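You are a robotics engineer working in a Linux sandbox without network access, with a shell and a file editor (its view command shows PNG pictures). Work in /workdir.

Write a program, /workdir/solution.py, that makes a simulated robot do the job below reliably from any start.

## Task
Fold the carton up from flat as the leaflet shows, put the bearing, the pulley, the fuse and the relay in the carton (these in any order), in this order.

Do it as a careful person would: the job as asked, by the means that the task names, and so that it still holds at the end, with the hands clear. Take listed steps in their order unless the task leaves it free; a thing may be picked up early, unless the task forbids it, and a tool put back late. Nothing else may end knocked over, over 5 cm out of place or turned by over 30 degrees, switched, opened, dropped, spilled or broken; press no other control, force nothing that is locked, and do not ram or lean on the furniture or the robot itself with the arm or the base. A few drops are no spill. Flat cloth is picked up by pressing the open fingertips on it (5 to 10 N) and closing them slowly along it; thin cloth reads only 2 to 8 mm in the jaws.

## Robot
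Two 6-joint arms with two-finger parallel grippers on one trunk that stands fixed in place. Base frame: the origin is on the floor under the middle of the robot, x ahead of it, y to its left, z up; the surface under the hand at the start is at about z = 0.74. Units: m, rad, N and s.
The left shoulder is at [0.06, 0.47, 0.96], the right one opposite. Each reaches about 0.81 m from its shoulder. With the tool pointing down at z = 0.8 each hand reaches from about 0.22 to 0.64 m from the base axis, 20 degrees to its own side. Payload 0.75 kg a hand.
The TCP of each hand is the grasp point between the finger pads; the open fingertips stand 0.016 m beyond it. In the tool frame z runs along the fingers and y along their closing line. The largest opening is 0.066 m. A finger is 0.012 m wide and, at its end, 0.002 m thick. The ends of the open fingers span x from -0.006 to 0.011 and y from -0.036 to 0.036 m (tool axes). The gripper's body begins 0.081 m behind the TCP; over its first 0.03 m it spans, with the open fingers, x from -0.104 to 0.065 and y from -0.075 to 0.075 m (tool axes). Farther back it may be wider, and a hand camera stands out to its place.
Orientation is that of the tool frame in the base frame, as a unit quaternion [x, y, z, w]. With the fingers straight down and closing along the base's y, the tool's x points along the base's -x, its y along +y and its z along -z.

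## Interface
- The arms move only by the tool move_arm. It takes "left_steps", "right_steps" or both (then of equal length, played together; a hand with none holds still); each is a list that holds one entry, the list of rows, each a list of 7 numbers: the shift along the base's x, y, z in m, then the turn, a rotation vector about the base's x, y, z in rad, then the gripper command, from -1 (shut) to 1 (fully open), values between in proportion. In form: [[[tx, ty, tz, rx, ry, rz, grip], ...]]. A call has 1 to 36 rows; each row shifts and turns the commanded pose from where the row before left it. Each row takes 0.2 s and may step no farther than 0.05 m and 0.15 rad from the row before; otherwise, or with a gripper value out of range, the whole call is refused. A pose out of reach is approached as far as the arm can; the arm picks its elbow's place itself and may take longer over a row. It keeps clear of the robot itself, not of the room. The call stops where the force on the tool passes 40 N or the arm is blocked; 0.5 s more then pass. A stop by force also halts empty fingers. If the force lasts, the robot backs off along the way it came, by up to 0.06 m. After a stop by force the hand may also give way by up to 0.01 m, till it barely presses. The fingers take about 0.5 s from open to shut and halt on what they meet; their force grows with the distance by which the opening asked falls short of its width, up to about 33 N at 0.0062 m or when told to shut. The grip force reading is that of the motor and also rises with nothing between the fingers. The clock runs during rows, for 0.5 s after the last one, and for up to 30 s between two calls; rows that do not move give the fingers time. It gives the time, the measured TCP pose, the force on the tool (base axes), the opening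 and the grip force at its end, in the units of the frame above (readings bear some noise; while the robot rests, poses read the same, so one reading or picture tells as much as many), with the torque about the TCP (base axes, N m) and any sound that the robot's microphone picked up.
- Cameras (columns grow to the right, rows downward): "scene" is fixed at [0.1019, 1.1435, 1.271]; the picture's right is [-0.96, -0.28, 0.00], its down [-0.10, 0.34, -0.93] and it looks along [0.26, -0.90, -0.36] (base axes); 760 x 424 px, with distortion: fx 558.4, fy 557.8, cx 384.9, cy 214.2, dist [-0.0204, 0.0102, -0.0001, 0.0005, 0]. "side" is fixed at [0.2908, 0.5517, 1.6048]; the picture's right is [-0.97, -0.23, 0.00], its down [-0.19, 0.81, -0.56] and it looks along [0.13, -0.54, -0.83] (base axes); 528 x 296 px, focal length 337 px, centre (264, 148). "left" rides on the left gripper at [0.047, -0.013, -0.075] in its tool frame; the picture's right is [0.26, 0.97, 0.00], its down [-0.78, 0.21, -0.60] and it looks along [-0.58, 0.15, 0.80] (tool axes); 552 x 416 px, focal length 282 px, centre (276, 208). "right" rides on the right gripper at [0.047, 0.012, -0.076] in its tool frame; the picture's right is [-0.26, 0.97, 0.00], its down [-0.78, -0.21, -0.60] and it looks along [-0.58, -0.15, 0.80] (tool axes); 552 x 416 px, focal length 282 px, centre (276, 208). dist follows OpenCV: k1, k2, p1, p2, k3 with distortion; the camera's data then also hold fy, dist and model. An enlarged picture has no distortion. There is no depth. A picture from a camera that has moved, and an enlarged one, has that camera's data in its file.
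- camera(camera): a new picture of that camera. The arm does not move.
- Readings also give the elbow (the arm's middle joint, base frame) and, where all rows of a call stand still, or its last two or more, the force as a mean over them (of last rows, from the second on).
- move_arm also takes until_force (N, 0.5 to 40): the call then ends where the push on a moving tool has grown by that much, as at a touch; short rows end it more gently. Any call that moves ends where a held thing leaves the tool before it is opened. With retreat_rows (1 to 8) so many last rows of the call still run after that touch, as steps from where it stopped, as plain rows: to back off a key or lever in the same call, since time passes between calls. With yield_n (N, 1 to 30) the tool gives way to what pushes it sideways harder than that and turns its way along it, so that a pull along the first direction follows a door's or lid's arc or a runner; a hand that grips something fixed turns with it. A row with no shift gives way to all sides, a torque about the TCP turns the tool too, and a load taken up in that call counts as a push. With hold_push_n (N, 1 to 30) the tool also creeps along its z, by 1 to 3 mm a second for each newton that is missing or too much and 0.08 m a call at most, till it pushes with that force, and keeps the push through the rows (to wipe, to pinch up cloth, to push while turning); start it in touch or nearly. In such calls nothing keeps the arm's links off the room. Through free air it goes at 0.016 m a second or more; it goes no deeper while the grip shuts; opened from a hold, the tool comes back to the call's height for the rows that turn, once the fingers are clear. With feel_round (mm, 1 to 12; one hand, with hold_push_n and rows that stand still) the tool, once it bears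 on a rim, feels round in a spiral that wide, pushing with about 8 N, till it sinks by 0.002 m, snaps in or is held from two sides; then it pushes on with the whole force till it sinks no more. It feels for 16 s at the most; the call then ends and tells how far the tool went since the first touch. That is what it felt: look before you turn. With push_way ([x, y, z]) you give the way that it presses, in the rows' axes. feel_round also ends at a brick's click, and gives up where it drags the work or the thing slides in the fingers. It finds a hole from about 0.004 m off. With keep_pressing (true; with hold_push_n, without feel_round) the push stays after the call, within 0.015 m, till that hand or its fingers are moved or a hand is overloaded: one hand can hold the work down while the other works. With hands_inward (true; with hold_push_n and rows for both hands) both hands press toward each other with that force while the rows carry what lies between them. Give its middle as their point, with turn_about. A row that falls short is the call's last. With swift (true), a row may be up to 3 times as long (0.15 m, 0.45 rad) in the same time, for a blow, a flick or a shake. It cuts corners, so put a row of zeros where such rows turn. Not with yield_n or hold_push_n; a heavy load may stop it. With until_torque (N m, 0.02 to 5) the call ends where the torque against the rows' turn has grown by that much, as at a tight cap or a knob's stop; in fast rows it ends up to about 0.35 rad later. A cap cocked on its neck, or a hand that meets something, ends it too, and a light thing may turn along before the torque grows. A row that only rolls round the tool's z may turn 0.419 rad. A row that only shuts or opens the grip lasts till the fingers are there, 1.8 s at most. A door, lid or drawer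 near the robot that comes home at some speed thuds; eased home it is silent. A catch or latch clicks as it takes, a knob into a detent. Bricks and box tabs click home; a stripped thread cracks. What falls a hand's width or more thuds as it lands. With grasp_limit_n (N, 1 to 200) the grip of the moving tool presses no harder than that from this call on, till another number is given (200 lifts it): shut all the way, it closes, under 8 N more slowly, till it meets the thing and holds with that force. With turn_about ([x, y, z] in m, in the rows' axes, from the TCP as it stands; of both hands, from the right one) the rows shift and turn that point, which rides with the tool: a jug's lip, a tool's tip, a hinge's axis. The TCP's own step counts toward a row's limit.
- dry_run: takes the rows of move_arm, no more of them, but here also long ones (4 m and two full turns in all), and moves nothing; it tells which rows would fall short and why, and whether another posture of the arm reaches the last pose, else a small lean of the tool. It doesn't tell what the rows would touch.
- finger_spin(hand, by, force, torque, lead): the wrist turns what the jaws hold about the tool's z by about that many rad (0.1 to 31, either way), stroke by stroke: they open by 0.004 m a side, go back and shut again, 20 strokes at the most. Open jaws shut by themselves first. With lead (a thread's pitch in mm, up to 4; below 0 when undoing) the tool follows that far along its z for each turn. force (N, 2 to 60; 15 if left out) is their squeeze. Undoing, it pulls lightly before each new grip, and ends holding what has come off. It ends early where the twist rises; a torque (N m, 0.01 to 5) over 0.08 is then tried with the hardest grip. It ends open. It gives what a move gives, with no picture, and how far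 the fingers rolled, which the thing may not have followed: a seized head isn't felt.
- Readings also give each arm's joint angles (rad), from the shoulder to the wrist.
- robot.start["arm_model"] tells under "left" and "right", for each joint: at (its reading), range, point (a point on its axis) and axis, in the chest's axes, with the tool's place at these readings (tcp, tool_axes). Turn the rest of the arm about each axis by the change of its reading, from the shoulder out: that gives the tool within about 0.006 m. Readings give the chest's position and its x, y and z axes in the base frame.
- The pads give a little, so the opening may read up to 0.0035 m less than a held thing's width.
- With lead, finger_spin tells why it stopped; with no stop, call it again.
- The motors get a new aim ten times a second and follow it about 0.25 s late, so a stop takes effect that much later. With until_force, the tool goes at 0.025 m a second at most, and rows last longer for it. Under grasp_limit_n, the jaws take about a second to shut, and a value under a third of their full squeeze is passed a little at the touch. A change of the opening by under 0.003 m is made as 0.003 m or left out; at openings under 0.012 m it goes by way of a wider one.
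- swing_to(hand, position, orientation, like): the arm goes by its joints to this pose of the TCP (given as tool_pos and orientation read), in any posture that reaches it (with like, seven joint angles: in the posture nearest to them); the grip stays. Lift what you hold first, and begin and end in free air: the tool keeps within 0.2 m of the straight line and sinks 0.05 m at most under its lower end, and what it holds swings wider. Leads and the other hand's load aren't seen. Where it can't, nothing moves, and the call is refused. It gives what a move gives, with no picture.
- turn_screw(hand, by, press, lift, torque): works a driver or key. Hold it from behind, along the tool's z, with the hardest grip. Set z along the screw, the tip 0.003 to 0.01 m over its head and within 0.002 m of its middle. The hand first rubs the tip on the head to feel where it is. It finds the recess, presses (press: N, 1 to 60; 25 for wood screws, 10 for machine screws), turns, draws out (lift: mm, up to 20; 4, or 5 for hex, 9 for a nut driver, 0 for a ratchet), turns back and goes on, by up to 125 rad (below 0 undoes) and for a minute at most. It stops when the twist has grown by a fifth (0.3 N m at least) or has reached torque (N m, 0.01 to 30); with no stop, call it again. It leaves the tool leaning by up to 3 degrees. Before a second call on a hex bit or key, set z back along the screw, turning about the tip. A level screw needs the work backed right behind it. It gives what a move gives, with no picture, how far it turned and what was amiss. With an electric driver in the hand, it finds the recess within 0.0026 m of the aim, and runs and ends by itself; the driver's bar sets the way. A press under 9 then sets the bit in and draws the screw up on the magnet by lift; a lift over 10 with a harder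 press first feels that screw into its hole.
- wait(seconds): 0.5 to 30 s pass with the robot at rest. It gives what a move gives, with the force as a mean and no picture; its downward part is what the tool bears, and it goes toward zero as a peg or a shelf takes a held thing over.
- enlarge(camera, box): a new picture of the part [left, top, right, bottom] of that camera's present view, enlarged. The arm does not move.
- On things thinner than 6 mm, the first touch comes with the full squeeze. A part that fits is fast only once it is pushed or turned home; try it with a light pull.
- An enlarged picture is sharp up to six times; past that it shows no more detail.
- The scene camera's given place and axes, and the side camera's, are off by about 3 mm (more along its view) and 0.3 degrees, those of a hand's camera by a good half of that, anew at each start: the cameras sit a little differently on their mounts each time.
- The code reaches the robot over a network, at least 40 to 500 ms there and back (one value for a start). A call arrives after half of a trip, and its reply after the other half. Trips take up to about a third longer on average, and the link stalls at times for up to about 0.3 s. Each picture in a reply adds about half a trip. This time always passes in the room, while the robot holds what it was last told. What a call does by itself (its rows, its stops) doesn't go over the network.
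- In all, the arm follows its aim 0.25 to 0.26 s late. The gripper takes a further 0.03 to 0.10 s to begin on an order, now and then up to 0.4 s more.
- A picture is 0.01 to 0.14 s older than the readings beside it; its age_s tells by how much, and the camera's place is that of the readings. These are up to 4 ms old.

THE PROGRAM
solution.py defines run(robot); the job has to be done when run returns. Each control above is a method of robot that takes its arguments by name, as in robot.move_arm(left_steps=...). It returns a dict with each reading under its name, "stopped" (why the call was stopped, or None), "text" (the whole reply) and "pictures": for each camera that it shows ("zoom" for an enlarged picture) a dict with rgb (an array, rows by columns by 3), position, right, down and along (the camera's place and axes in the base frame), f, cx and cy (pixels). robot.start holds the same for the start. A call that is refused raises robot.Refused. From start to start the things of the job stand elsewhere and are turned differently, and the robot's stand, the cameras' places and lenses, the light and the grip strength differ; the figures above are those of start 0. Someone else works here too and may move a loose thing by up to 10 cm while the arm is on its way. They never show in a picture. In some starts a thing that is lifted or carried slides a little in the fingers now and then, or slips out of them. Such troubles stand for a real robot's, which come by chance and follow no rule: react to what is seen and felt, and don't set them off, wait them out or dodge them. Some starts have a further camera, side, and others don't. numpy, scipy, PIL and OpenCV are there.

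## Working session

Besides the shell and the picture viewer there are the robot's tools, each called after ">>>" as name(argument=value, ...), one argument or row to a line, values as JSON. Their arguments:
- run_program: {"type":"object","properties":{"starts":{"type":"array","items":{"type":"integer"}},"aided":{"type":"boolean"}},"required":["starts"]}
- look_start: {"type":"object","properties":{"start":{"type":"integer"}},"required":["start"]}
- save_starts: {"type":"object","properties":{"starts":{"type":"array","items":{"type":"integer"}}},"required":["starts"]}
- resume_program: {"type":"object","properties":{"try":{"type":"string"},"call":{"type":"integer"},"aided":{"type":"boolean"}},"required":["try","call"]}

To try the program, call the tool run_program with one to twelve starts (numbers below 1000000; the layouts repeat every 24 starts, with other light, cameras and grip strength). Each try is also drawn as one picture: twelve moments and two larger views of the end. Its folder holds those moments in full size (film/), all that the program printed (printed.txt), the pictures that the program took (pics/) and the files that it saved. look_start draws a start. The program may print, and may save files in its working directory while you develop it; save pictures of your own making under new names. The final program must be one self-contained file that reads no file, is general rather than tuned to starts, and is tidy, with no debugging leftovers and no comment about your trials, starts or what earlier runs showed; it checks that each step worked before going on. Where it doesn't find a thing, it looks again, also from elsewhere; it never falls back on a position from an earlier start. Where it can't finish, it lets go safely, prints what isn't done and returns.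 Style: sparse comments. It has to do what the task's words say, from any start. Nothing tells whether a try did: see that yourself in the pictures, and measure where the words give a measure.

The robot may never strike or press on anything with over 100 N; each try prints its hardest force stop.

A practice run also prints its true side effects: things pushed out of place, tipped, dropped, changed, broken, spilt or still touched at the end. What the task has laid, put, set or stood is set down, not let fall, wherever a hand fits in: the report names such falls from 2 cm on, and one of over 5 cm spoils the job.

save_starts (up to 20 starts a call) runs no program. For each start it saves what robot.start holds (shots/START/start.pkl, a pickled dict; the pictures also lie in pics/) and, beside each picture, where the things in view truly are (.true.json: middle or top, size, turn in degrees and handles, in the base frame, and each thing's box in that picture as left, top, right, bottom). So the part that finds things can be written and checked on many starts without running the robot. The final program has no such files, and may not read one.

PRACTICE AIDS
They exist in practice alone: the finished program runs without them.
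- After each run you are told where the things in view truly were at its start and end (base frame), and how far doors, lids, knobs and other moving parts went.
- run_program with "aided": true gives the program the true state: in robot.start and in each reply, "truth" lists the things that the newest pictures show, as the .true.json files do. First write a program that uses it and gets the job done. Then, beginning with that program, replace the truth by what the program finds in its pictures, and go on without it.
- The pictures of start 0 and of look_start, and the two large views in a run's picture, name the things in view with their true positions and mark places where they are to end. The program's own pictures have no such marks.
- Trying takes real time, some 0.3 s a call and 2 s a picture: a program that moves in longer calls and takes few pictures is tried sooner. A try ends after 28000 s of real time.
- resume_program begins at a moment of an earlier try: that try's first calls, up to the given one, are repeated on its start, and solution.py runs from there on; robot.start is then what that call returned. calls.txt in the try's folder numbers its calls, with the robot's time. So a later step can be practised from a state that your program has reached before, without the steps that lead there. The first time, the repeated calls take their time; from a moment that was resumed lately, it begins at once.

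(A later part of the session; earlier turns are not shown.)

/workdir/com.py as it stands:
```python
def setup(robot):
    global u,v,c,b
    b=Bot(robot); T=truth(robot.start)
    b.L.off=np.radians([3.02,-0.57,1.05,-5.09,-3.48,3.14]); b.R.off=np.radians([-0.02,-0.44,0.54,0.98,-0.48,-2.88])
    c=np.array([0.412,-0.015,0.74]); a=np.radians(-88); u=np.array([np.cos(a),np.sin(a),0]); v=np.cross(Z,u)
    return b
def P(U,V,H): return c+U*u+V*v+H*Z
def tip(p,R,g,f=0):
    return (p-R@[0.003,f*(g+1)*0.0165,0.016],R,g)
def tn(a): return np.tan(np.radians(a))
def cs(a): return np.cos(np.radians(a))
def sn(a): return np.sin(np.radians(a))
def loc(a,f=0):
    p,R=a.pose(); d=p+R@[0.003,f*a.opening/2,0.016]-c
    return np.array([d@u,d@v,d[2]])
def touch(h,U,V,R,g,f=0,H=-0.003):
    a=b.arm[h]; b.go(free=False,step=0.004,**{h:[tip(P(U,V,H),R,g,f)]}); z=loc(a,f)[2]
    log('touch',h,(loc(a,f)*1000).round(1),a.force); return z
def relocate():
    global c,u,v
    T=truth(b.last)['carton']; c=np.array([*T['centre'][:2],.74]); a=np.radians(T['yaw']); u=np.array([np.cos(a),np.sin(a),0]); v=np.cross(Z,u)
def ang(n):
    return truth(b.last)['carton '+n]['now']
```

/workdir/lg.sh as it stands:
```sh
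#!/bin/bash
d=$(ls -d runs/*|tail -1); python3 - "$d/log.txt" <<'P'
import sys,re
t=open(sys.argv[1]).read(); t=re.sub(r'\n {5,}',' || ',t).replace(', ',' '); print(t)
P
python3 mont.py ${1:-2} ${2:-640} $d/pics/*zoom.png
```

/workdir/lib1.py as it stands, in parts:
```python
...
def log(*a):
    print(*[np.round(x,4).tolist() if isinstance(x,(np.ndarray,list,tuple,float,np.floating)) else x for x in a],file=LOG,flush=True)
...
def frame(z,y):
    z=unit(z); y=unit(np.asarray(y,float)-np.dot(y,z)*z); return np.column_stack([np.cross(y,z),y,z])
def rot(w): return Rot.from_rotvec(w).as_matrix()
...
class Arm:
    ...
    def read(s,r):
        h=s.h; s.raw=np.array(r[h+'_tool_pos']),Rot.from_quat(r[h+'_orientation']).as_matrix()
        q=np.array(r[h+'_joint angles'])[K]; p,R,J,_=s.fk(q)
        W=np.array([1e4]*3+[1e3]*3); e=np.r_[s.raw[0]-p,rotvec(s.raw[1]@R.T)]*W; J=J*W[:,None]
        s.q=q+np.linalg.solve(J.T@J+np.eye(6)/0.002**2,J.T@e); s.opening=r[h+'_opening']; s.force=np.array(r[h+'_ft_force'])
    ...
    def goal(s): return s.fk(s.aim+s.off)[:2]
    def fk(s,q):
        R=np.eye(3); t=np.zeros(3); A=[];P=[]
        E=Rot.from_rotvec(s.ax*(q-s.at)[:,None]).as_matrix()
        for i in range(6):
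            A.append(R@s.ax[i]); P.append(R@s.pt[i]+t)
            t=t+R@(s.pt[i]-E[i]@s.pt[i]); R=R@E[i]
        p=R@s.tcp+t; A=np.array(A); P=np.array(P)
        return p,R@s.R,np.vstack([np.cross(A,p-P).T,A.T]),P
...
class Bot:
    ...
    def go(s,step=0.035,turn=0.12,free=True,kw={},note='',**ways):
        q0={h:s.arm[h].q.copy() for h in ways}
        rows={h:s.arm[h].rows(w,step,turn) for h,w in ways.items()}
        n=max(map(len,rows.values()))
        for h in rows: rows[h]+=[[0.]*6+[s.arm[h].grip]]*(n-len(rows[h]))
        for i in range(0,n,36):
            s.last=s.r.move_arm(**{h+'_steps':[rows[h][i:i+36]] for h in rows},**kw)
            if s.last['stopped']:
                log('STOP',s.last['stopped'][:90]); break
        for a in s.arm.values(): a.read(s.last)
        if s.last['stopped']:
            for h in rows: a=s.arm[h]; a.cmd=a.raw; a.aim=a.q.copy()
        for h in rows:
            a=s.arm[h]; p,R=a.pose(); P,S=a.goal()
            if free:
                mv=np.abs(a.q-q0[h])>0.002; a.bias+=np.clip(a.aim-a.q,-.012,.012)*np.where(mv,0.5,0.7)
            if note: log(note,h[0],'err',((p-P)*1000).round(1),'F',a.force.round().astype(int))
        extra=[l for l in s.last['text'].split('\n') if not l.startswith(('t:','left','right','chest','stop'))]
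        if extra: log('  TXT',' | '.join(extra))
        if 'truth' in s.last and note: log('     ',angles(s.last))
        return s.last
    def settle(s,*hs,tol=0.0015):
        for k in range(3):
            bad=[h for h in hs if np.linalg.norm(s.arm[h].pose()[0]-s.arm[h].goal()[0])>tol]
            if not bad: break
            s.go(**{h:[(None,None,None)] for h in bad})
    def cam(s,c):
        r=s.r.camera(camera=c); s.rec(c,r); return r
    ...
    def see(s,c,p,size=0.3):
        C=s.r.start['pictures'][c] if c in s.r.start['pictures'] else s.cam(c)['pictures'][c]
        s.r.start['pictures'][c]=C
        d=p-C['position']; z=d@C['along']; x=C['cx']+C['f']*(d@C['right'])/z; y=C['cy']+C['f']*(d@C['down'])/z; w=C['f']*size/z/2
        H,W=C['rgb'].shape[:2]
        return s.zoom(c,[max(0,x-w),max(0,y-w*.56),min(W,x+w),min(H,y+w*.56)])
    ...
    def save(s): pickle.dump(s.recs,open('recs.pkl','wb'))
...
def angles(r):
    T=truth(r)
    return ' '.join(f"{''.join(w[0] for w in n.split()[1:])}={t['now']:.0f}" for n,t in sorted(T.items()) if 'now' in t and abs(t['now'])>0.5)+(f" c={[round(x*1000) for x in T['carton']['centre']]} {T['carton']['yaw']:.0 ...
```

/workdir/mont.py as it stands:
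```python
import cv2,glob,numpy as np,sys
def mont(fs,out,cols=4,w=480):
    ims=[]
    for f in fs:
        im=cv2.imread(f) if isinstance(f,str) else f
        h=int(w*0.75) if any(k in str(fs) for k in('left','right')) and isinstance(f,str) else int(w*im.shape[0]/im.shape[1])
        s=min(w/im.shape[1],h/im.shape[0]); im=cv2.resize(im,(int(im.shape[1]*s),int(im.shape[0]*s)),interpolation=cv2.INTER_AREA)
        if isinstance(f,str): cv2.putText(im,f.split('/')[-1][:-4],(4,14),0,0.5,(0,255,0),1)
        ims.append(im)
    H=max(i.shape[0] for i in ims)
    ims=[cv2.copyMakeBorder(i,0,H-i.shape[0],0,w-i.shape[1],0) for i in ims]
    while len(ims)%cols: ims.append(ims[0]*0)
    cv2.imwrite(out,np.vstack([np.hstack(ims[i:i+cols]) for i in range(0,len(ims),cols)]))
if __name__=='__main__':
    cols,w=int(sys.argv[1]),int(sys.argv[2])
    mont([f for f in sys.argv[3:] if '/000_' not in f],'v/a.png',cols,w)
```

View /workdir/v/a.png

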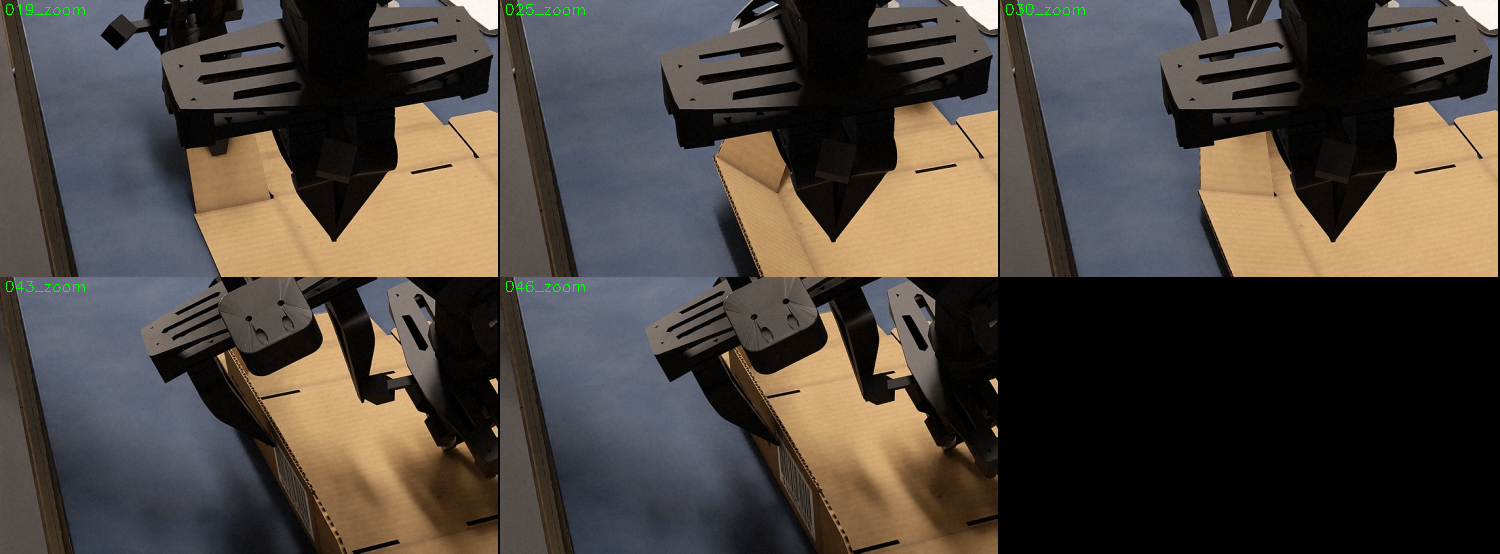

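```bash
cd /workdir
cat > p1.py <<'E'
HAND={-1:'left',1:'right'}; SU={'left':-1,'right':1}
def side(h,lean=30,tilt=0):
    s=SU[h]; return frame(-Z-s*tn(lean)*u-tn(tilt)*v/cs(lean),-s*v)
def endwise(h,tilt,lean=0):
    s=SU[h]; return frame(-Z-s*tn(tilt)*u-tn(lean)*v,-u)
def fsign(R,d): return 1 if R[:,1]@d>0 else -1
def reach(a): return round(float(np.linalg.norm(a.fk(a.aim+a.off)[3][4]-a.pt[1])),3)
def park(h):
    a=b.arm[h]; s=SU[h]; a.push=0*Z; p,R=a.goal()
    b.go(free=False,**{h:[(p-.03*R[:,2],R,None),(np.r_[(p-.03*R[:,2])[:2],.87],R,None),(np.array([.36,-s*.24,.9]),R,None)]})
def hold(h,U,V,R,g=1,f=14):
    a=b.arm[h]; a.push=0*Z
    b.go(**{h:[tip(P(U,V,.11),R,g),tip(P(U,V,.02),R,g)]}); b.settle(h)
    z=touch(h,U,V,R,g,H=.001); a.push=-f*Z
    b.go(free=False,**{h:[tip(P(U,V,z),R,g)]},note='hold'); relocate(); log('reach',reach(a))
class Tip:
    def __init__(s,h,R,g,out):
        s.h=h; s.a=b.arm[h]; s.R=R; s.g=g; s.f=fsign(R,out) if out is not None else 0; s.z=.003
    def to(s,pts,n=None,step=.02,free=False):
        b.go(free=free,step=step,**{s.h:[tip(P(U,V,H+s.z),s.R,s.g,s.f) for U,V,H in pts]})
        if n is not None: log(n,'aim',np.round(np.array(pts[-1])*1000).astype(int),'at',((loc(s.a,s.f)-[0,0,s.z])*1000).round().astype(int),s.a.force.round().astype(int),angles(b.last))
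    def plant(s,U,V):
        s.to([(U,V,.11),(U,V,.015)],step=.035,free=True); b.settle(s.h); s.z=touch(s.h,U,V,s.R,s.g,s.f,H=.0015)
def view(U=0,V=0,w=.4): b.see('scene',P(U,V,.04),w)
def handle(h,sv):
    s=SU[h]; o=HAND[-s]; V0=sv*.1; a=b.arm[h]
    hold(o,-s*.1,V0,side(o,20),-1)
    t=Tip(h,endwise(h,14),1,s*u); t.plant(s*.1905,V0)
    def arc(d,r): return (s*(.1147+r*cs(d)),V0,r*sn(d))
    t.to([(s*.186,V0,.0005),(s*.182,V0,.001)],step=.006)
    t.to([arc(d,.066) for d in (3,6,10,15)],step=.003)
    t.to([arc(d,.067) for d in (20,28,36,45,55)],'ear',.005)
    t.to([arc(53,.09),(s*.2,V0,.05)])
    t.R=endwise(h,40); V0=sv*.105
    t.to([(s*.205,V0,.02),(s*.2,V0,.008),(s*.166,V0,.009)],'under')
    b.go(free=False,**{h:[(None,None,-1)]*3}); log(a.opening)
    park(o)
    p0,R0=a.goal(); c0=P(0,sv*.077,.003)
    def at(d): E=rot(sv*np.radians(d)*u); return (c0+E@(p0-c0),E@R0,None)
    b.go(free=False,note='roll',**{h:[at(d) for d in range(5,46,5)]})
    b.go(free=False,**{h:[at(35),at(25),at(18)]})
    b.go(free=False,**{h:[(None,None,.5)]*3})
    p,R=a.goal(); b.go(note='out',**{h:[(p-.06*R[:,2],None,None)]}); relocate()
def overfold(h,sv,U0,top=160):
    s=SU[h]; o=HAND[-s]; a=b.arm[h]
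    b.go(**{h:[tip(P(s*.16,sv*.14,.12),side(h,32,sv*8),-.4)]})
    hold(o,U0,-sv*.035,side(o,32),1,18)
    t=Tip(h,side(h,32,sv*8),-.4,sv*v); t.z=.006
    t.to([(U0,sv*.143,.1),(U0,sv*.143,.004)],'down',.035,True); log('reach',reach(a))
    def arc(d,r): return (U0,sv*(.077+r*cs(d)),r*sn(d))
    t.to([(U0,sv*.133,.004)])
    for d in range(20,top+1,20):
        a.push=4*(-sv*v*sn(d)+Z*cs(d)); t.to([arc(d-10,.048),arc(d,.048)],d,.01)
    view(U0,sv*.05)
    for d in (130,100,80):
        a.push=4*max(0,d-90)/70*(-sv*v*sn(d)+Z*cs(d)); t.to([arc(d+15,.048),arc(d,.048)])
    t.to([(U0,sv*.1,.05),(U0,sv*.1,.1)],'off')
    park(h); park(o); relocate(); view()
def run(robot):
    b=setup(robot); b.cam('side')
    try:
        handle('left',1); overfold('left',1,-.08)
        handle('left',-1); overfold('left',-1,.04)
    finally: b.save()
E
python3 - <<'E'
s=open('lib1.py').read()
s=s.replace("            if note: log(","            if np.linalg.norm(p-P)>.04: log('FAR',s.last['text'][-600:])\n            if note: log(")
open('lib1.py','w').write(s)
E
cat lib1.py com.py p1.py > solution.py
```

```text
(no output)
```

>>> run_program(
  starts=[4],
  aided=true,
)

```text
start 4: the program ran to its end; ended at 136 s after 85 calls; force stops 0; side effects: none; picture: runs/025_start4/film.png
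truly, at the start (base frame, m): carton middle [0.412, -0.015, 0.741], turned -88.0 degrees; bearing middle [0.458, 0.274, 0.75], turned 107.0 degrees; carton inside top [0.416, -0.014, 0.743], turned -88.0 degrees; pulley middle [0.488, 0.381, 0.755], turned 166.0 degrees; fuse middle [0.283, -0.354, 0.754], turned 149.0 degrees; relay middle [0.627, -0.362, 0.756], turned 27.0 degrees; carton left front ear middle [0.302, 0.131, 0.741], turned to 0.0 degrees (shut 90.0, open 0.0); carton left outer wall middle [0.407, 0.133, 0.741], turned to 0.0 degrees (shut 90.0, open 0.0); carton left wall top middle [0.405, 0.165, 0.741], turned to 0.0 degrees (shut 90.0, open 0.0); carton left inner wall middle [0.404, 0.197, 0.741], turned to 0.0 degrees (shut 90.0, open 0.0); carton right front ear middle [0.314, -0.168, 0.741], turned to 0.0 degrees (shut 90.0, open 0.0); carton front wall middle [0.307, -0.019, 0.741], turned to 0.0 degrees (shut 90.0, open 0.0); carton right outer wall middle [0.418, -0.162, 0.741], turned to 0.0 degrees (shut 90.0, open 0.0); carton right wall top middle [0.42, -0.194, 0.741], turned to 0.0 degrees (shut 90.0, open 0.0); carton right inner wall middle [0.421, -0.226, 0.741], turned to 0.0 degrees (shut 90.0, open 0.0); carton left back ear middle [0.511, 0.139, 0.741], turned to 0.0 degrees (shut 90.0, open 0.0)
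truly, at the end (base frame, m): carton middle [0.411, -0.046, 0.741], turned -90.0 degrees; bearing middle [0.458, 0.274, 0.75], turned 107.0 degrees; carton inside top [0.415, -0.046, 0.743], turned -90.0 degrees; pulley middle [0.488, 0.381, 0.755], turned 166.0 degrees; fuse middle [0.283, -0.354, 0.754], turned 149.0 degrees; relay middle [0.627, -0.362, 0.756], turned 27.0 degrees; carton right front ear middle [0.32, -0.196, 0.766], turned to -1.2 degrees (shut 90.0, open 0.0); carton right inner wall middle [0.411, -0.258, 0.743], turned to 0.1 degrees (shut 90.0, open 0.0); carton right wall top middle [0.411, -0.226, 0.742], turned to 1.1 degrees (shut 90.0, open 0.0); carton right outer wall middle [0.411, -0.194, 0.742], turned to 0.3 degrees (shut 90.0, open 0.0); carton left inner wall middle [0.412, 0.166, 0.743], turned to 0.8 degrees (shut 90.0, open 0.0); carton left front ear middle [0.333, 0.101, 0.772], turned to 22.5 degrees (shut 90.0, open 0.0); carton left wall top middle [0.412, 0.134, 0.742], turned to 0.9 degrees (shut 90.0, open 0.0); carton left outer wall middle [0.411, 0.101, 0.742], turned to 0.1 degrees (shut 90.0, open 0.0); carton right back ear middle [0.515, -0.196, 0.742], turned to 1.0 degrees (shut 90.0, open 0.0); carton front wall middle [0.321, -0.046, 0.767], turned to 61.4 degrees (shut 90.0, open 0.0)
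truly, parts that move: carton left front ear turns from 90 (shut) to 0 (open) degrees: 0 at the start, 0 to 50.2 on the way, 22.5 at the end; carton left outer wall turns from 90 (shut) to 0 (open) degrees: 0 at the start, -10.2 to 0.3 on the way, 0.1 at the end; carton left wall top turns from 90 (shut) to 0 (open) degrees: 0 at the start, 0 to 0.9 on the way, 0.9 at the end; carton left inner wall turns from 90 (shut) to 0 (open) degrees: 0 at the start, 0 to 0.8 on the way, 0.8 at the end; carton right front ear turns from 90 (shut) to 0 (open) degrees: 0 at the start, -1.7 to 0.7 on the way, -1.2 at the end; carton front wall turns from 90 (shut) to 0 (open) degrees: 0 at the start, -0.1 to 114.7 on the way, 61.4 at the end; carton right outer wall turns from 90 (shut) to 0 (open) degrees: 0 at the start, 0 to 2 on the way, 0.3 at the end; carton right wall top turns from 90 (shut) to 0 (open) degrees: 0 at the start, 0 to 1.4 on the way, 1.1 at the end
```

```bash
cd /workdir; ./lg.sh 2 640
```

```text
touch right [99.0 101.7 5.2] [-9.5 -5.4 6.7]
hold r err [-0.0 -1.0 -0.4] F [7 8 7] || c=[413 -16 742] -88 0
reach 0.541
touch left [-190.6 100.6 3.7] [-1.3 1.4 3.3]
ear aim [-153 100 55] at [-152 99 57] [-12 8 0]  c=[412 -17 742] -88 0
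under aim [-166 105 9] at [-163 104 11] [-9 3 3]  c=[412 -18 742] -88 0
0.0
roll l err [-1.0 -2.4 1.7] F [1 -1 3] || c=[411 -20 742] -88 0
out l err [0.7 -0.5 1.0] F [8 -3 -5] || c=[411 -20 742] -88 0
touch right [-80.8 -32.7 4.1] [-4.9 -5.0 4.2]
hold r err [1.3 -0.8 -0.3] F [2 6 19] || c=[411 -21 742] -88 0
reach 0.525
down aim [-80 143 4] at [-77 142 9] [-9 5 4]  c=[411 -21 742] -88 0
reach 0.587
20 aim [-80 122 16] at [-64 111 23] [16 -11 -6] fw=1 c=[410 -21 742] -88 0
40 aim [-80 114 31] at [-63 99 34] [16 -10 -6] fw=1 c=[410 -22 742] -88 0
60 aim [-80 101 42] at [-63 81 42] [16 -9 -5] fw=1 c=[410 -22 742] -88 0
80 aim [-80 85 47] at [-64 63 44] [14 -9 -5] fw=1 c=[410 -22 742] -88 0
100 aim [-80 69 47] at [-69 47 40] [14 -8 -4] fw=1 c=[410 -22 742] -88 0
120 aim [-80 53 42] at [-76 36 32] [10 -6 -4] fw=1 c=[410 -22 742] -88 0
140 aim [-80 40 31] at [-81 29 21] [11 -6 -6] fw=1 c=[410 -22 742] -88 0
160 aim [-80 32 16] at [-83 24 8] [2 0 3] fw=1 c=[410 -22 742] -88 0
off aim [-80 100 100] at [-83 102 95] [1 -1 -6] fw=1 c=[410 -22 742] -88 0
touch right [99.7 -100.6 3.8] [-2.4 -3.3 12.3]
hold r err [-0.8 0.4 -0.2] F [-4 -1 18] || c=[408 -29 742] -88 0
reach 0.369
touch left [-191.1 -99.7 2.6] [0.4 3.8 12.5]
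ear aim [-153 -100 55] at [-162 -96 55] [-10 17 13] lfe=50 c=[410 -30 742] -88 0
under aim [-166 -105 9] at [-168 -106 7] [-4 4 3] lfe=22 c=[410 -30 742] -88 0
0.0019
roll l err [2.0 1.3 -0.2] F [-8 3 5] || fw=43 lfe=47 rfe=1 c=[408 -30 742] -90 0
out l err [2.6 0.8 -1.4] F [6 -4 -6] || fw=17 lfe=25 rfe=1 c=[412 -32 741] -90 0
touch right [38.4 36.9 5.7] [-5.2 -4.3 5.4]
hold r err [-2.8 -3.9 0.4] F [7 9 15] || bw=1 fw=17 lfe=24 rbe=1 rfe=1 row=1 c=[410 -36 741] -90 0
reach 0.483
down aim [40 -143 4] at [40 -145 7] [-4 9 6] bw=1 fw=7 lfe=24 rbe=1 rfe=1 row=1 c=[410 -37 741] -90 0
reach 0.474
20 aim [40 -122 16] at [46 -135 15] [-5 2 -7] bw=1 fw=17 lfe=24 rbe=1 rfe=1 row=1 c=[410 -38 741] -90 0
40 aim [40 -114 31] at [47 -128 29] [-7 2 -6] bw=1 fw=32 lfe=24 rbe=1 rfe=1 row=1 c=[410 -39 741] -90 0
60 aim [40 -101 42] at [49 -117 41] [-10 -1 -4] bw=1 fw=48 lfe=24 rfe=1 row=1 c=[412 -40 741] -90 0
80 aim [40 -85 47] at [41 -78 52] [-11 8 2] bw=1 fw=90 lfe=24 row=1 c=[412 -40 741] -90 0
100 aim [40 -69 47] at [43 -70 51] [-14 11 9] bw=1 fw=100 lfe=24 low=-3 row=1 c=[412 -40 743] -90 1
120 aim [40 -53 42] at [46 -62 48] [-16 13 14] bw=1 fw=109 lfe=24 low=-8 rbe=1 row=1 rwt=1 c=[412 -40 745] -90 2
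140 aim [40 -40 31] at [53 -62 40] [-20 15 18] bw=1 fw=113 lfe=24 low=-9 rbe=2 rfe=-1 row=2 rwt=1 c=[413 -41 745] -90 2
160 aim [40 -32 16] at [61 -62 33] [-18 14 24] bw=1 fw=115 lfe=24 low=-10 rbe=2 rfe=-2 row=2 rwt=1 c=[415 -42 746] -90 2
off aim [40 -100 100] at [40 -102 95] [1 -1 -5] bw=1 fw=62 lfe=22 rbe=1 rfe=-1 row=1 rwt=1 c=[416 -43 741] -90 0
```

```bash
cd /workdir
python3 - <<'E'
s=open('p1.py').read()
s=s.replace("s.f,H=.0015)","s.f,H=-.001)")
s=s.replace("""    for d in range(20,top+1,20):
        a.push=4*(-sv*v*sn(d)+Z*cs(d)); t.to([arc(d-10,.048),arc(d,.048)],d,.01)
    view(U0,sv*.05)
    for d in (130,100,80):
        a.push=4*max(0,d-90)/70*(-sv*v*sn(d)+Z*cs(d)); t.to([arc(d+15,.048),arc(d,.048)])
    t.to([(U0,sv*.1,.05),(U0,sv*.1,.1)],'off')
""","""    for d in (25,50,80,110):
        a.push=-4.5*sv*v*sn(d+20); t.to([arc(d-12,.047),arc(d,.047)],d,.01)
    a.push=-2*sv*v; t.to([arc(90,.047)]); a.push=0*Z
    t.to([(U0,sv*.125,.045),(U0,sv*.125,.1)],'off')
""").replace("sv*.143","sv*.146").replace("park(h); park(o); relocate(); view()","park(h); park(o); relocate()")
s=s[:s.index('def run')]+'''
def ear(h,sv):
    s=SU[h]; w=min(ang('front wall'),ang('back wall')); w=ang('front wall' if sv<0 else 'back wall')
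    t=Tip(h,side(h,12),-1,None)
    def pt(p,d=.052,k=.036,off=.012):
        al=d*cs(p)+off*sn(p); n=d*sn(p)-off*cs(p)
        return (s*(.1147+al),sv*(.077+k*cs(w)-n*sn(w)),k*sn(w)+n*cs(w))
    p=pt(-8); t.to([(p[0],p[1],.11),p],'by ear',.035,True)
    t.to([pt(a) for a in range(10,91,20)],'ear90',.015)
    t.to([pt(a) for a in range(110,151,10)],'ear150',.015)
    t.to([pt(a) for a in range(130,79,-20)]+[pt(70)]); p=pt(70); t.to([(p[0],p[1],.12)],'off')
def ears(h):
    s=SU[h]; o=HAND[-s]
    hold(o,-s*.06,0,side(o,25),1,14)
    ear(h,-1); ear(h,1); view(s*.1); park(h); park(o); relocate()
def run(robot):
    b=setup(robot); b.cam('side')
    try:
        handle('left',1); overfold('left',1,-.08)
        handle('left',-1); overfold('left',-1,.04)
        ears('left'); ears('right'); view()
    finally: b.save()
'''
open('p1.py','w').write(s)
E
cat lib1.py com.py p1.py > solution.py
```

```text
(no output)
```

>>> run_program(
  starts=[4],
  aided=true,
)

```text
start 4: the program crashed; ended at 141 s after 76 calls; force stops 0; side effects: carton45 is still touched; picture: runs/026_start4/film.png
truly, at the start (base frame, m): carton middle [0.412, -0.015, 0.741], turned -88.0 degrees; bearing middle [0.458, 0.274, 0.75], turned 107.0 degrees; carton inside top [0.416, -0.014, 0.743], turned -88.0 degrees; pulley middle [0.488, 0.381, 0.755], turned 166.0 degrees; fuse middle [0.283, -0.354, 0.754], turned 149.0 degrees; relay middle [0.627, -0.362, 0.756], turned 27.0 degrees; carton left front ear middle [0.302, 0.131, 0.741], turned to 0.0 degrees (shut 90.0, open 0.0); carton left outer wall middle [0.407, 0.133, 0.741], turned to 0.0 degrees (shut 90.0, open 0.0); carton left wall top middle [0.405, 0.165, 0.741], turned to 0.0 degrees (shut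 90.0, open 0.0); carton left inner wall middle [0.404, 0.197, 0.741], turned to 0.0 degrees (shut 90.0, open 0.0); carton right front ear middle [0.314, -0.168, 0.741], turned to 0.0 degrees (shut 90.0, open 0.0); carton front wall middle [0.307, -0.019, 0.741], turned to 0.0 degrees (shut 90.0, open 0.0); carton right outer wall middle [0.418, -0.162, 0.741], turned to 0.0 degrees (shut 90.0, open 0.0); carton right wall top middle [0.42, -0.194, 0.741], turned to 0.0 degrees (shut 90.0, open 0.0); carton right inner wall middle [0.421, -0.226, 0.741], turned to 0.0 degrees (shut 90.0, open 0.0); carton left back ear middle [0.511, 0.139, 0.741], turned to 0.0 degrees (shut 90.0, open 0.0)
truly, at the end (base frame, m): carton middle [0.412, -0.049, 0.741], turned -91.0 degrees; bearing middle [0.458, 0.274, 0.75], turned 107.0 degrees; carton inside top [0.416, -0.049, 0.743], turned -91.0 degrees; pulley middle [0.488, 0.381, 0.755], turned 166.0 degrees; fuse middle [0.283, -0.354, 0.754], turned 149.0 degrees; relay middle [0.627, -0.362, 0.756], turned 27.0 degrees; carton left back ear middle [0.518, 0.099, 0.742], turned to -0.0 degrees (shut 90.0, open 0.0); carton right outer wall middle [0.409, -0.197, 0.742], turned to 0.2 degrees (shut 90.0, open 0.0); carton front wall middle [0.315, -0.048, 0.762], turned to 45.5 degrees (shut 90.0, open 0.0); carton right wall top middle [0.409, -0.229, 0.742], turned to -0.0 degrees (shut 90.0, open 0.0); carton back wall middle [0.517, -0.051, 0.741], turned to -0.0 degrees (shut 90.0, open 0.0); carton left outer wall middle [0.414, 0.098, 0.742], turned to 0.0 degrees (shut 90.0, open 0.0); carton right front ear middle [0.313, -0.197, 0.761], turned to 0.1 degrees (shut 90.0, open 0.0); carton left wall top middle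 [0.415, 0.131, 0.742], turned to 0.7 degrees (shut 90.0, open 0.0); carton right back ear middle [0.513, -0.2, 0.742], turned to 0.6 degrees (shut 90.0, open 0.0); carton left inner wall middle [0.415, 0.162, 0.742], turned to 0.1 degrees (shut 90.0, open 0.0)
truly, parts that move: carton left front ear turns from 90 (shut) to 0 (open) degrees: 0 at the start, 0 to 138.9 on the way, 69.7 at the end; carton left outer wall turns from 90 (shut) to 0 (open) degrees: 0 at the start, -2.9 to 0.5 on the way, 0 at the end; carton left wall top turns from 90 (shut) to 0 (open) degrees: 0 at the start, 0 to 0.9 on the way, 0.7 at the end; carton left inner wall turns from 90 (shut) to 0 (open) degrees: 0 at the start, 0 to 0.1 on the way, 0.1 at the end; carton right front ear turns from 90 (shut) to 0 (open) degrees: 0 at the start, 0 to 0.1 on the way, 0.1 at the end; carton front wall turns from 90 (shut) to 0 (open) degrees: 0 at the start, 0 to 100.5 on the way, 45.5 at the end; carton right outer wall turns from 90 (shut) to 0 (open) degrees: 0 at the start, 0 to 0.9 on the way, 0.2 at the end; carton right wall top turns from 90 (shut) to 0 (open) degrees: 0 at the start, 0 to 0 on the way, -0 at the end
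Traceback (most recent call last):
  File "solution.py", line 212, in run
    ears('left'); ears('right'); view()
    ~~~~^^^^^^^^
  File "solution.py", line 206, in ears
    ear(h,-1); ear(h,1); view(s*.1); park(h); park(o); relocate()
               ~~~^^^^^
  File "solution.py", line 201, in ear
    t.to([pt(a) for a in range(110,151,10)],'ear150',.015)
    ~~~~^^^^^^^^^^^^^^^^^^^^^^^^^^^^^^^^^^^^^^^^^^^^^^^^^^
  File "solution.py", line 155, in to
    b.go(free=free,step=step,**{s.h:[tip(P(U,V,H+s.z),s.R,s.g,s.f) for U,V,H in pts]})
    ~~~~^^^^^^^^^^^^^^^^^^^^^^^^^^^^^^^^^^^^^^^^^^^^^^^^^^^^^^^^^^^^^^^^^^^^^^^^^^^^^^
  File "solution.py", line 71, in go
    rows={h:s.arm[h].rows(w,step,turn) for h,w in ways.items()}
            ~~~~~~~~~~~~~^^^^^^^^^^^^^
  File "solution.py", line 58, in rows
    if e>1e-3: raise RuntimeError(f'UNREACH {s.h} {P} {e} {q}')
               ^^^^^^^^^^^^^^^^^^^^^^^^^^^^^^^^^^^^^^^^^^^^^^^^
RuntimeError: UNREACH left [0.52450012 0.04485972 0.80719624] 0.0025765917253193203 [ 0.63734861  1.23167838  0.33665925  0.25081839  1.48957794 -0.94833244]
```

```bash
cd /workdir; sed -i 's/if .now. in t and abs(t\[.now.\])>0.5/if "now" in t and abs(t["now"])>2.5/' lib1.py; ./lg.sh 3 500
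```

```text
touch right [99.8 102.5 5.1] [-8.9 -6.7 6.1]
hold r err [-0.4 -2.7 -0.2] F [10 8 9] || c=[412 -17 741] -88 0
reach 0.541
touch left [-190.2 99.6 2.7] [-2.2 1.2 7.6]
ear aim [-153 100 55] at [-152 101 58] [-12 8 0]  c=[411 -19 742] -88 0
under aim [-166 105 9] at [-164 104 11] [-8 3 3]  c=[411 -19 742] -88 0
0.0
roll l err [-0.4 -0.2 1.4] F [2 -1 4] || c=[410 -20 741] -88 0
out l err [1.9 0.9 0.4] F [9 -3 -6] || c=[410 -20 741] -88 0
touch right [-79.3 -31.5 3.9] [-4.6 -6.3 4.8]
hold r err [0.6 -5.4 0.1] F [6 10 13] || c=[409 -24 742] -88 0
reach 0.525
down aim [-80 146 4] at [-78 144 7] [-16 8 4]  c=[409 -25 742] -88 0
reach 0.589
25 aim [-80 120 20] at [-88 126 15] [26 -9 -8] bw=11 fw=1 lbe=1 c=[405 -23 743] -87 1
50 aim [-80 107 36] at [-62 82 30] [16 -9 -5] fw=1 lbe=1 c=[405 -23 742] -86 0
80 aim [-80 85 46] at [-64 61 41] [13 -8 -6] fw=1 lbe=1 c=[405 -23 742] -86 0
110 aim [-80 61 44] at [-69 43 39] [13 -8 -4] fw=1 lbe=1 c=[405 -23 742] -86 0
off aim [-80 125 100] at [-83 127 95] [4 -2 -6] fw=1 lbe=1 c=[405 -23 742] -86 0
touch right [99.1 -99.3 3.9] [-4.4 -7.1 12.5]
hold r err [-0.4 -0.3 -0.0] F [5 6 7] || c=[403 -29 741] -86 0
reach 0.369
touch left [-190.3 -99.6 2.7] [-2.0 4.0 17.5]
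ear aim [-153 -100 55] at [-158 -96 57] [-4 7 2] lfe=53 c=[404 -33 742] -87 0
under aim [-166 -105 9] at [-167 -106 7] [-4 4 3] lfe=22 c=[404 -33 742] -87 0
0.0019
roll l err [2.4 1.0 0.4] F [-8 2 6] || fw=44 lbe=1 lfe=47 c=[403 -32 742] -89 0
out l err [1.3 1.1 -0.3] F [6 -4 -5] || fw=18 lbe=1 lfe=24 c=[407 -33 741] -89 0
touch right [38.7 36.0 5.7] [-6.3 -6.0 8.7]
hold r err [-1.5 -1.5 0.7] F [0 -2 22] || bw=1 fw=18 lfe=24 c=[406 -35 741] -89 0
reach 0.481
down aim [40 -146 4] at [40 -148 5] [-5 10 6] bw=1 fw=5 lfe=24 c=[406 -36 741] -89 0
reach 0.472
25 aim [40 -120 20] at [44 -132 18] [-9 -1 -6] bw=1 fw=20 lfe=24 row=1 c=[408 -37 741] -89 0
50 aim [40 -107 36] at [45 -119 34] [-10 -1 -5] bw=1 fw=37 lfe=23 row=1 c=[414 -39 741] -90 0
80 aim [40 -85 46] at [41 -75 49] [-11 6 4] bw=1 fw=85 lfe=23 row=1 c=[417 -40 741] -90 0
110 aim [40 -61 44] at [43 -61 49] [-16 11 7] bw=1 fw=100 lfe=23 low=-3 rbe=1 row=1 c=[417 -40 743] -90 1
off aim [40 -125 100] at [40 -126 96] [0 -1 -6] bw=1 fw=49 lfe=23 rbe=1 row=1 c=[417 -40 741] -90 0
touch right [58.9 2.4 5.1] [-4.7 -4.4 9.4]
hold r err [-0.5 -1.7 0.1] F [6 7 9] || bw=1 fw=49 lfe=23 lwt=1 rbe=1 c=[412 -46 741] -90 0
reach 0.45
by ear aim [-165 -115 15] at [-165 -116 14] [1 -1 7] bw=1 fw=49 lfe=23 lwt=1 rbe=1 c=[411 -47 741] -90 0
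ear90 aim [-127 -61 61] at [-128 -61 59] [-7 7 1] bw=1 fw=55 lfe=84 lwt=1 rbe=1 c=[411 -47 741] -90 0
ear150 aim [-76 -73 51] at [-77 -71 49] [-5 8 2] bw=1 fw=46 lfe=139 lwt=1 rbe=1 c=[411 -47 741] -90 0
off aim [-144 -67 120] at [-144 -66 117] [0 0 -6] bw=1 fw=46 lfe=70 lwt=1 rbe=1 c=[411 -47 741] -90 0
by ear aim [-165 113 -19] at [-161 122 4] [-15 9 24] fw=46 lwt=1 rbe=1 c=[413 -49 742] -91 0
ear90 aim [-127 112 52] at [-128 112 47] [-15 10 1] fw=46 lwt=1 rbe=1 c=[412 -49 741] -91 0
[ WARN:0@0.018] global loadsave.cpp:275 findDecoder imread_('runs/026_start4/pics/*zoom.png'): can't open/read file: check file path/integrity
Traceback (most recent call last):
  File "/workdir/mont.py", line 16, in <module>
    mont([f for f in sys.argv[3:] if '/000_' not in f],'v/a.png',cols,w)
    ~~~~^^^^^^^^^^^^^^^^^^^^^^^^^^^^^^^^^^^^^^^^^^^^^^^^^^^^^^^^^^^^^^^^
  File "/workdir/mont.py", line 6, in mont
    h=int(w*0.75) if any(k in str(fs) for k in('left','right')) and isinstance(f,str) else int(w*im.shape[0]/im.shape[1])
                                                                                                 ^^^^^^^^
AttributeError: 'NoneType' object has no attribute 'shape'
```

View /workdir/v/a.png

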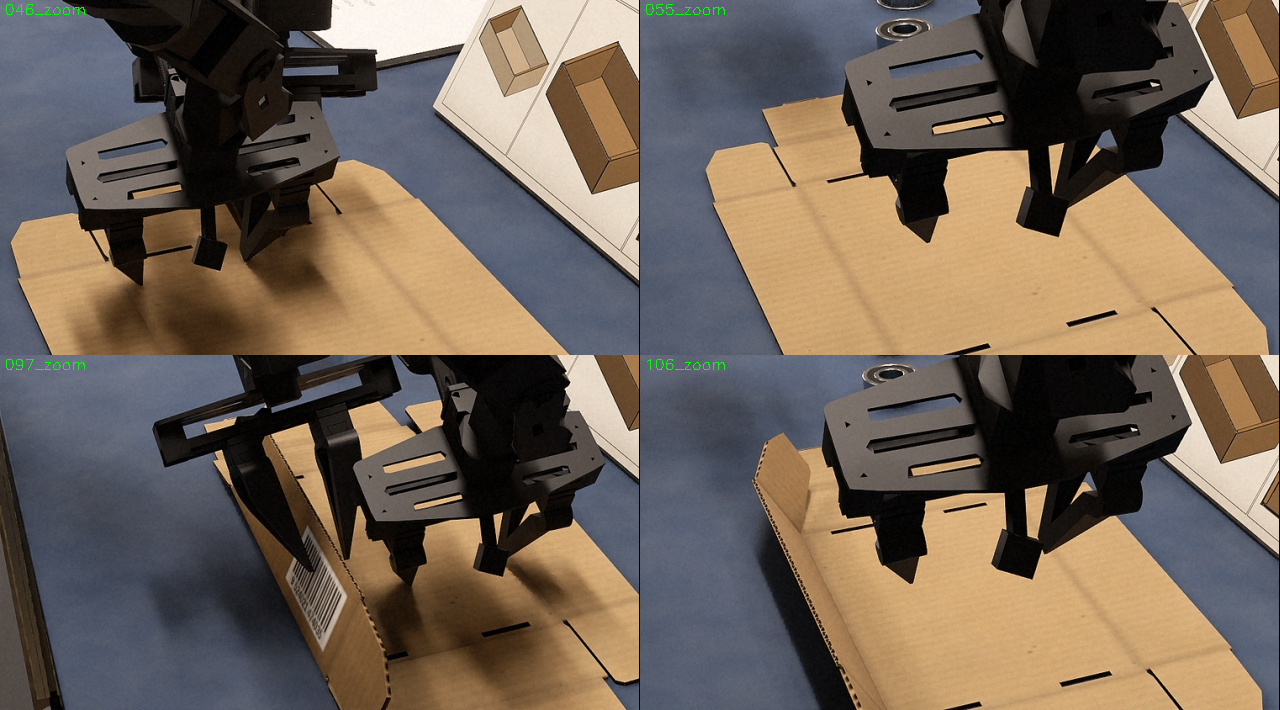

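```bash
cd /workdir
python3 - <<'E'
s=open('p1.py').read()
s=s.replace("""    t.to([(s*.186,V0,.0005),(s*.182,V0,.001)],step=.006)
    t.to([arc(d,.066) for d in (3,6,10,15)],step=.003)
    t.to([arc(d,.067) for d in (20,28,36,45,55)],'ear',.005)
""","""    a.push=-s*2.5*u; t.to([(s*.186,V0,.0005),(s*.184,V0,.001)],step=.006)
    t.to([arc(d,.069) for d in (3,6,10,15)],'ear',.003)
    a.push=2.5*(-s*cs(35)*u-sn(35)*Z); t.to([arc(d,.069) for d in (20,28,36,45,55)],'ear',.005); a.push=0*Z
""")
s=s.replace("range(110,151,10)],'ear150'","range(110,161,10)],'ear150'").replace("t=Tip(h,side(h,12),-1,None)","t=Tip(h,side(h,22),-1,None)")
s=s[:s.index('def run')]+'''
def end(h):
    s=SU[h]; o=HAND[-s]; a=b.arm[h]
    hold(o,-s*.05,0,side(o,25),1,14)
    t=Tip(h,endwise(h,14),1,s*u); t.plant(s*.242,0)
    def pol(r,d): return r*np.array([cs(d),sn(d)])
    def at(p): return (s*(.118+p[0]),0,p[1])
    def edge(A,C): return at(pol(.061,A)+pol(.057,A+C))
    a.push=-s*2.5*u; t.to([(s*.238,0,.0005),(s*.236,0,.001)],step=.006)
    t.to([edge(d,d) for d in (1,2,4,7,10)],'flap',.003)
    a.push=2.5*(-s*cs(30)*u-sn(30)*Z); t.to([edge(d,12) for d in (15,20,25,30,36)],'flap',.006); a.push=0*Z
    t.to([at(pol(.145,38)),at(pol(.145,20))],'off')
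    def pose(A,C,w,tilt):
        B=A+C; T=pol(.061,A)
        p=T+pol(.059,B)+[.004,-.016] if B<104 else T+pol(.043,B)+pol(.003,B-90)
        R=endwise(h,tilt); U,V,H=at(p)
        return tip(P(U,V,H+t.z),R,w/.033-1,fsign(R,-s*u))
    p,R,g=pose(14,0,.015,12)
    b.go(free=False,note='under',**{h:[(p+s*.02*u+.01*Z,R,g),(p+s*.005*u,R,g)]})
    def run_(L,n,f): a.push=f; b.go(free=False,step=.012,note=n,**{h:[pose(*x) for x in L]})
    run_([(20,8,.015,12),(28,18,.015,12),(35,26,.015,12)],'up',-s*1.5*u)
    run_([(35,C,.015,12) for C in (40,55,70)],'curl',-s*2*u-Z)
    run_([(A,72,.015+(A-35)/55*.045,15) for A in (46,57,68,79,90)],'raise',-s*u-2*Z); view(s*.12,0,.3)
    run_([(90,85,.058,18),(90,100,.054,16),(90,115,.048,12)],'over',-2*Z); view(s*.12,0,.3)
    run_([(90,130,.042,9),(90,145,.033,6),(90,160,.023,3)],'down',-2*Z); view(s*.12,0,.3)
    run_([(90,172,.014,0),(90,180,.010,0)],'home',0*Z)
    b.go(free=False,note='squeeze',**{h:[(None,None,-1)]*3}); log(a.opening); view(s*.12,0,.3)
    b.go(free=False,note='open',**{h:[(None,None,.2)]*3})
    p,R=a.goal(); b.go(free=False,note='up',**{h:[(p+.08*Z,R,None)]}); park(h); park(o); relocate(); view(s*.1)
def run(robot):
    b=setup(robot); b.cam('side')
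    try:
        handle('left',1); overfold('left',1,-.08)
        handle('left',-1); overfold('left',-1,.04)
        ears('left'); ears('right'); view()
        end('right'); end('left')
    finally: b.save()
'''
open('p1.py','w').write(s)
E
cat lib1.py com.py p1.py > solution.py
```

```text
(no output)
```

>>> run_program(
  starts=[4],
  aided=true,
)

```text
start 4: the program ran to its end; ended at 283 s after 162 calls; force stops 0; side effects: none; picture: runs/027_start4/film.png
truly, at the start (base frame, m): carton middle [0.412, -0.015, 0.741], turned -88.0 degrees; bearing middle [0.458, 0.274, 0.75], turned 107.0 degrees; carton inside top [0.416, -0.014, 0.743], turned -88.0 degrees; pulley middle [0.488, 0.381, 0.755], turned 166.0 degrees; fuse middle [0.283, -0.354, 0.754], turned 149.0 degrees; relay middle [0.627, -0.362, 0.756], turned 27.0 degrees; carton left front ear middle [0.302, 0.131, 0.741], turned to 0.0 degrees (shut 90.0, open 0.0); carton left outer wall middle [0.407, 0.133, 0.741], turned to 0.0 degrees (shut 90.0, open 0.0); carton left wall top middle [0.405, 0.165, 0.741], turned to 0.0 degrees (shut 90.0, open 0.0); carton left inner wall middle [0.404, 0.197, 0.741], turned to 0.0 degrees (shut 90.0, open 0.0); carton right front ear middle [0.314, -0.168, 0.741], turned to 0.0 degrees (shut 90.0, open 0.0); carton front wall middle [0.307, -0.019, 0.741], turned to 0.0 degrees (shut 90.0, open 0.0); carton right outer wall middle [0.418, -0.162, 0.741], turned to 0.0 degrees (shut 90.0, open 0.0); carton right wall top middle [0.42, -0.194, 0.741], turned to 0.0 degrees (shut 90.0, open 0.0); carton right inner wall middle [0.421, -0.226, 0.741], turned to 0.0 degrees (shut 90.0, open 0.0); carton left back ear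 middle [0.511, 0.139, 0.741], turned to 0.0 degrees (shut 90.0, open 0.0)
truly, at the end (base frame, m): carton middle [0.403, -0.04, 0.741], turned -85.0 degrees; bearing middle [0.458, 0.274, 0.75], turned 107.0 degrees; carton inside top [0.407, -0.04, 0.743], turned -85.0 degrees; pulley middle [0.488, 0.381, 0.755], turned 166.0 degrees; fuse middle [0.283, -0.354, 0.754], turned 149.0 degrees; relay middle [0.627, -0.362, 0.756], turned 27.0 degrees; carton right front ear middle [0.342, -0.167, 0.785], turned to 79.2 degrees (shut 90.0, open 0.0); carton left inner wall middle [0.384, 0.17, 0.753], turned to -0.4 degrees (shut 90.0, open 0.0); carton right wall top middle [0.419, -0.219, 0.742], turned to -0.2 degrees (shut 90.0, open 0.0); carton right inner wall middle [0.422, -0.251, 0.742], turned to 0.0 degrees (shut 90.0, open 0.0); carton right outer wall middle [0.416, -0.187, 0.742], turned to 0.1 degrees (shut 90.0, open 0.0); carton left wall top middle [0.387, 0.139, 0.749], turned to -0.8 degrees (shut 90.0, open 0.0); carton left front ear middle [0.319, 0.078, 0.785], turned to 72.7 degrees (shut 90.0, open 0.0); carton left outer wall middle [0.389, 0.107, 0.745], turned to 7.2 degrees (shut 90.0, open 0.0); carton right back ear middle [0.52, -0.18, 0.742], turned to 0.1 degrees (shut 90.0, open 0.0); carton left back ear middle [0.493, 0.118, 0.742], turned to 0.0 degrees (shut 90.0, open 0.0)
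truly, parts that move: carton left front ear turns from 90 (shut) to 0 (open) degrees: 0 at the start, 0 to 145.5 on the way, 72.7 at the end; carton left outer wall turns from 90 (shut) to 0 (open) degrees: 0 at the start, -4.3 to 29.8 on the way, 7.2 at the end; carton left wall top turns from 90 (shut) to 0 (open) degrees: 0 at the start, -0.8 to 12 on the way, -0.8 at the end; carton left inner wall turns from 90 (shut) to 0 (open) degrees: 0 at the start, -0.4 to 11 on the way, -0.4 at the end; carton right front ear turns from 90 (shut) to 0 (open) degrees: 0 at the start, -1.6 to 154.5 on the way, 79.2 at the end; carton front wall turns from 90 (shut) to 0 (open) degrees: 0 at the start, 0 to 103.2 on the way, 45 at the end; carton right outer wall turns from 90 (shut) to 0 (open) degrees: 0 at the start, 0 to 8.6 on the way, 0.1 at the end; carton right wall top turns from 90 (shut) to 0 (open) degrees: 0 at the start, -0.2 to 7.1 on the way, -0.2 at the end
```

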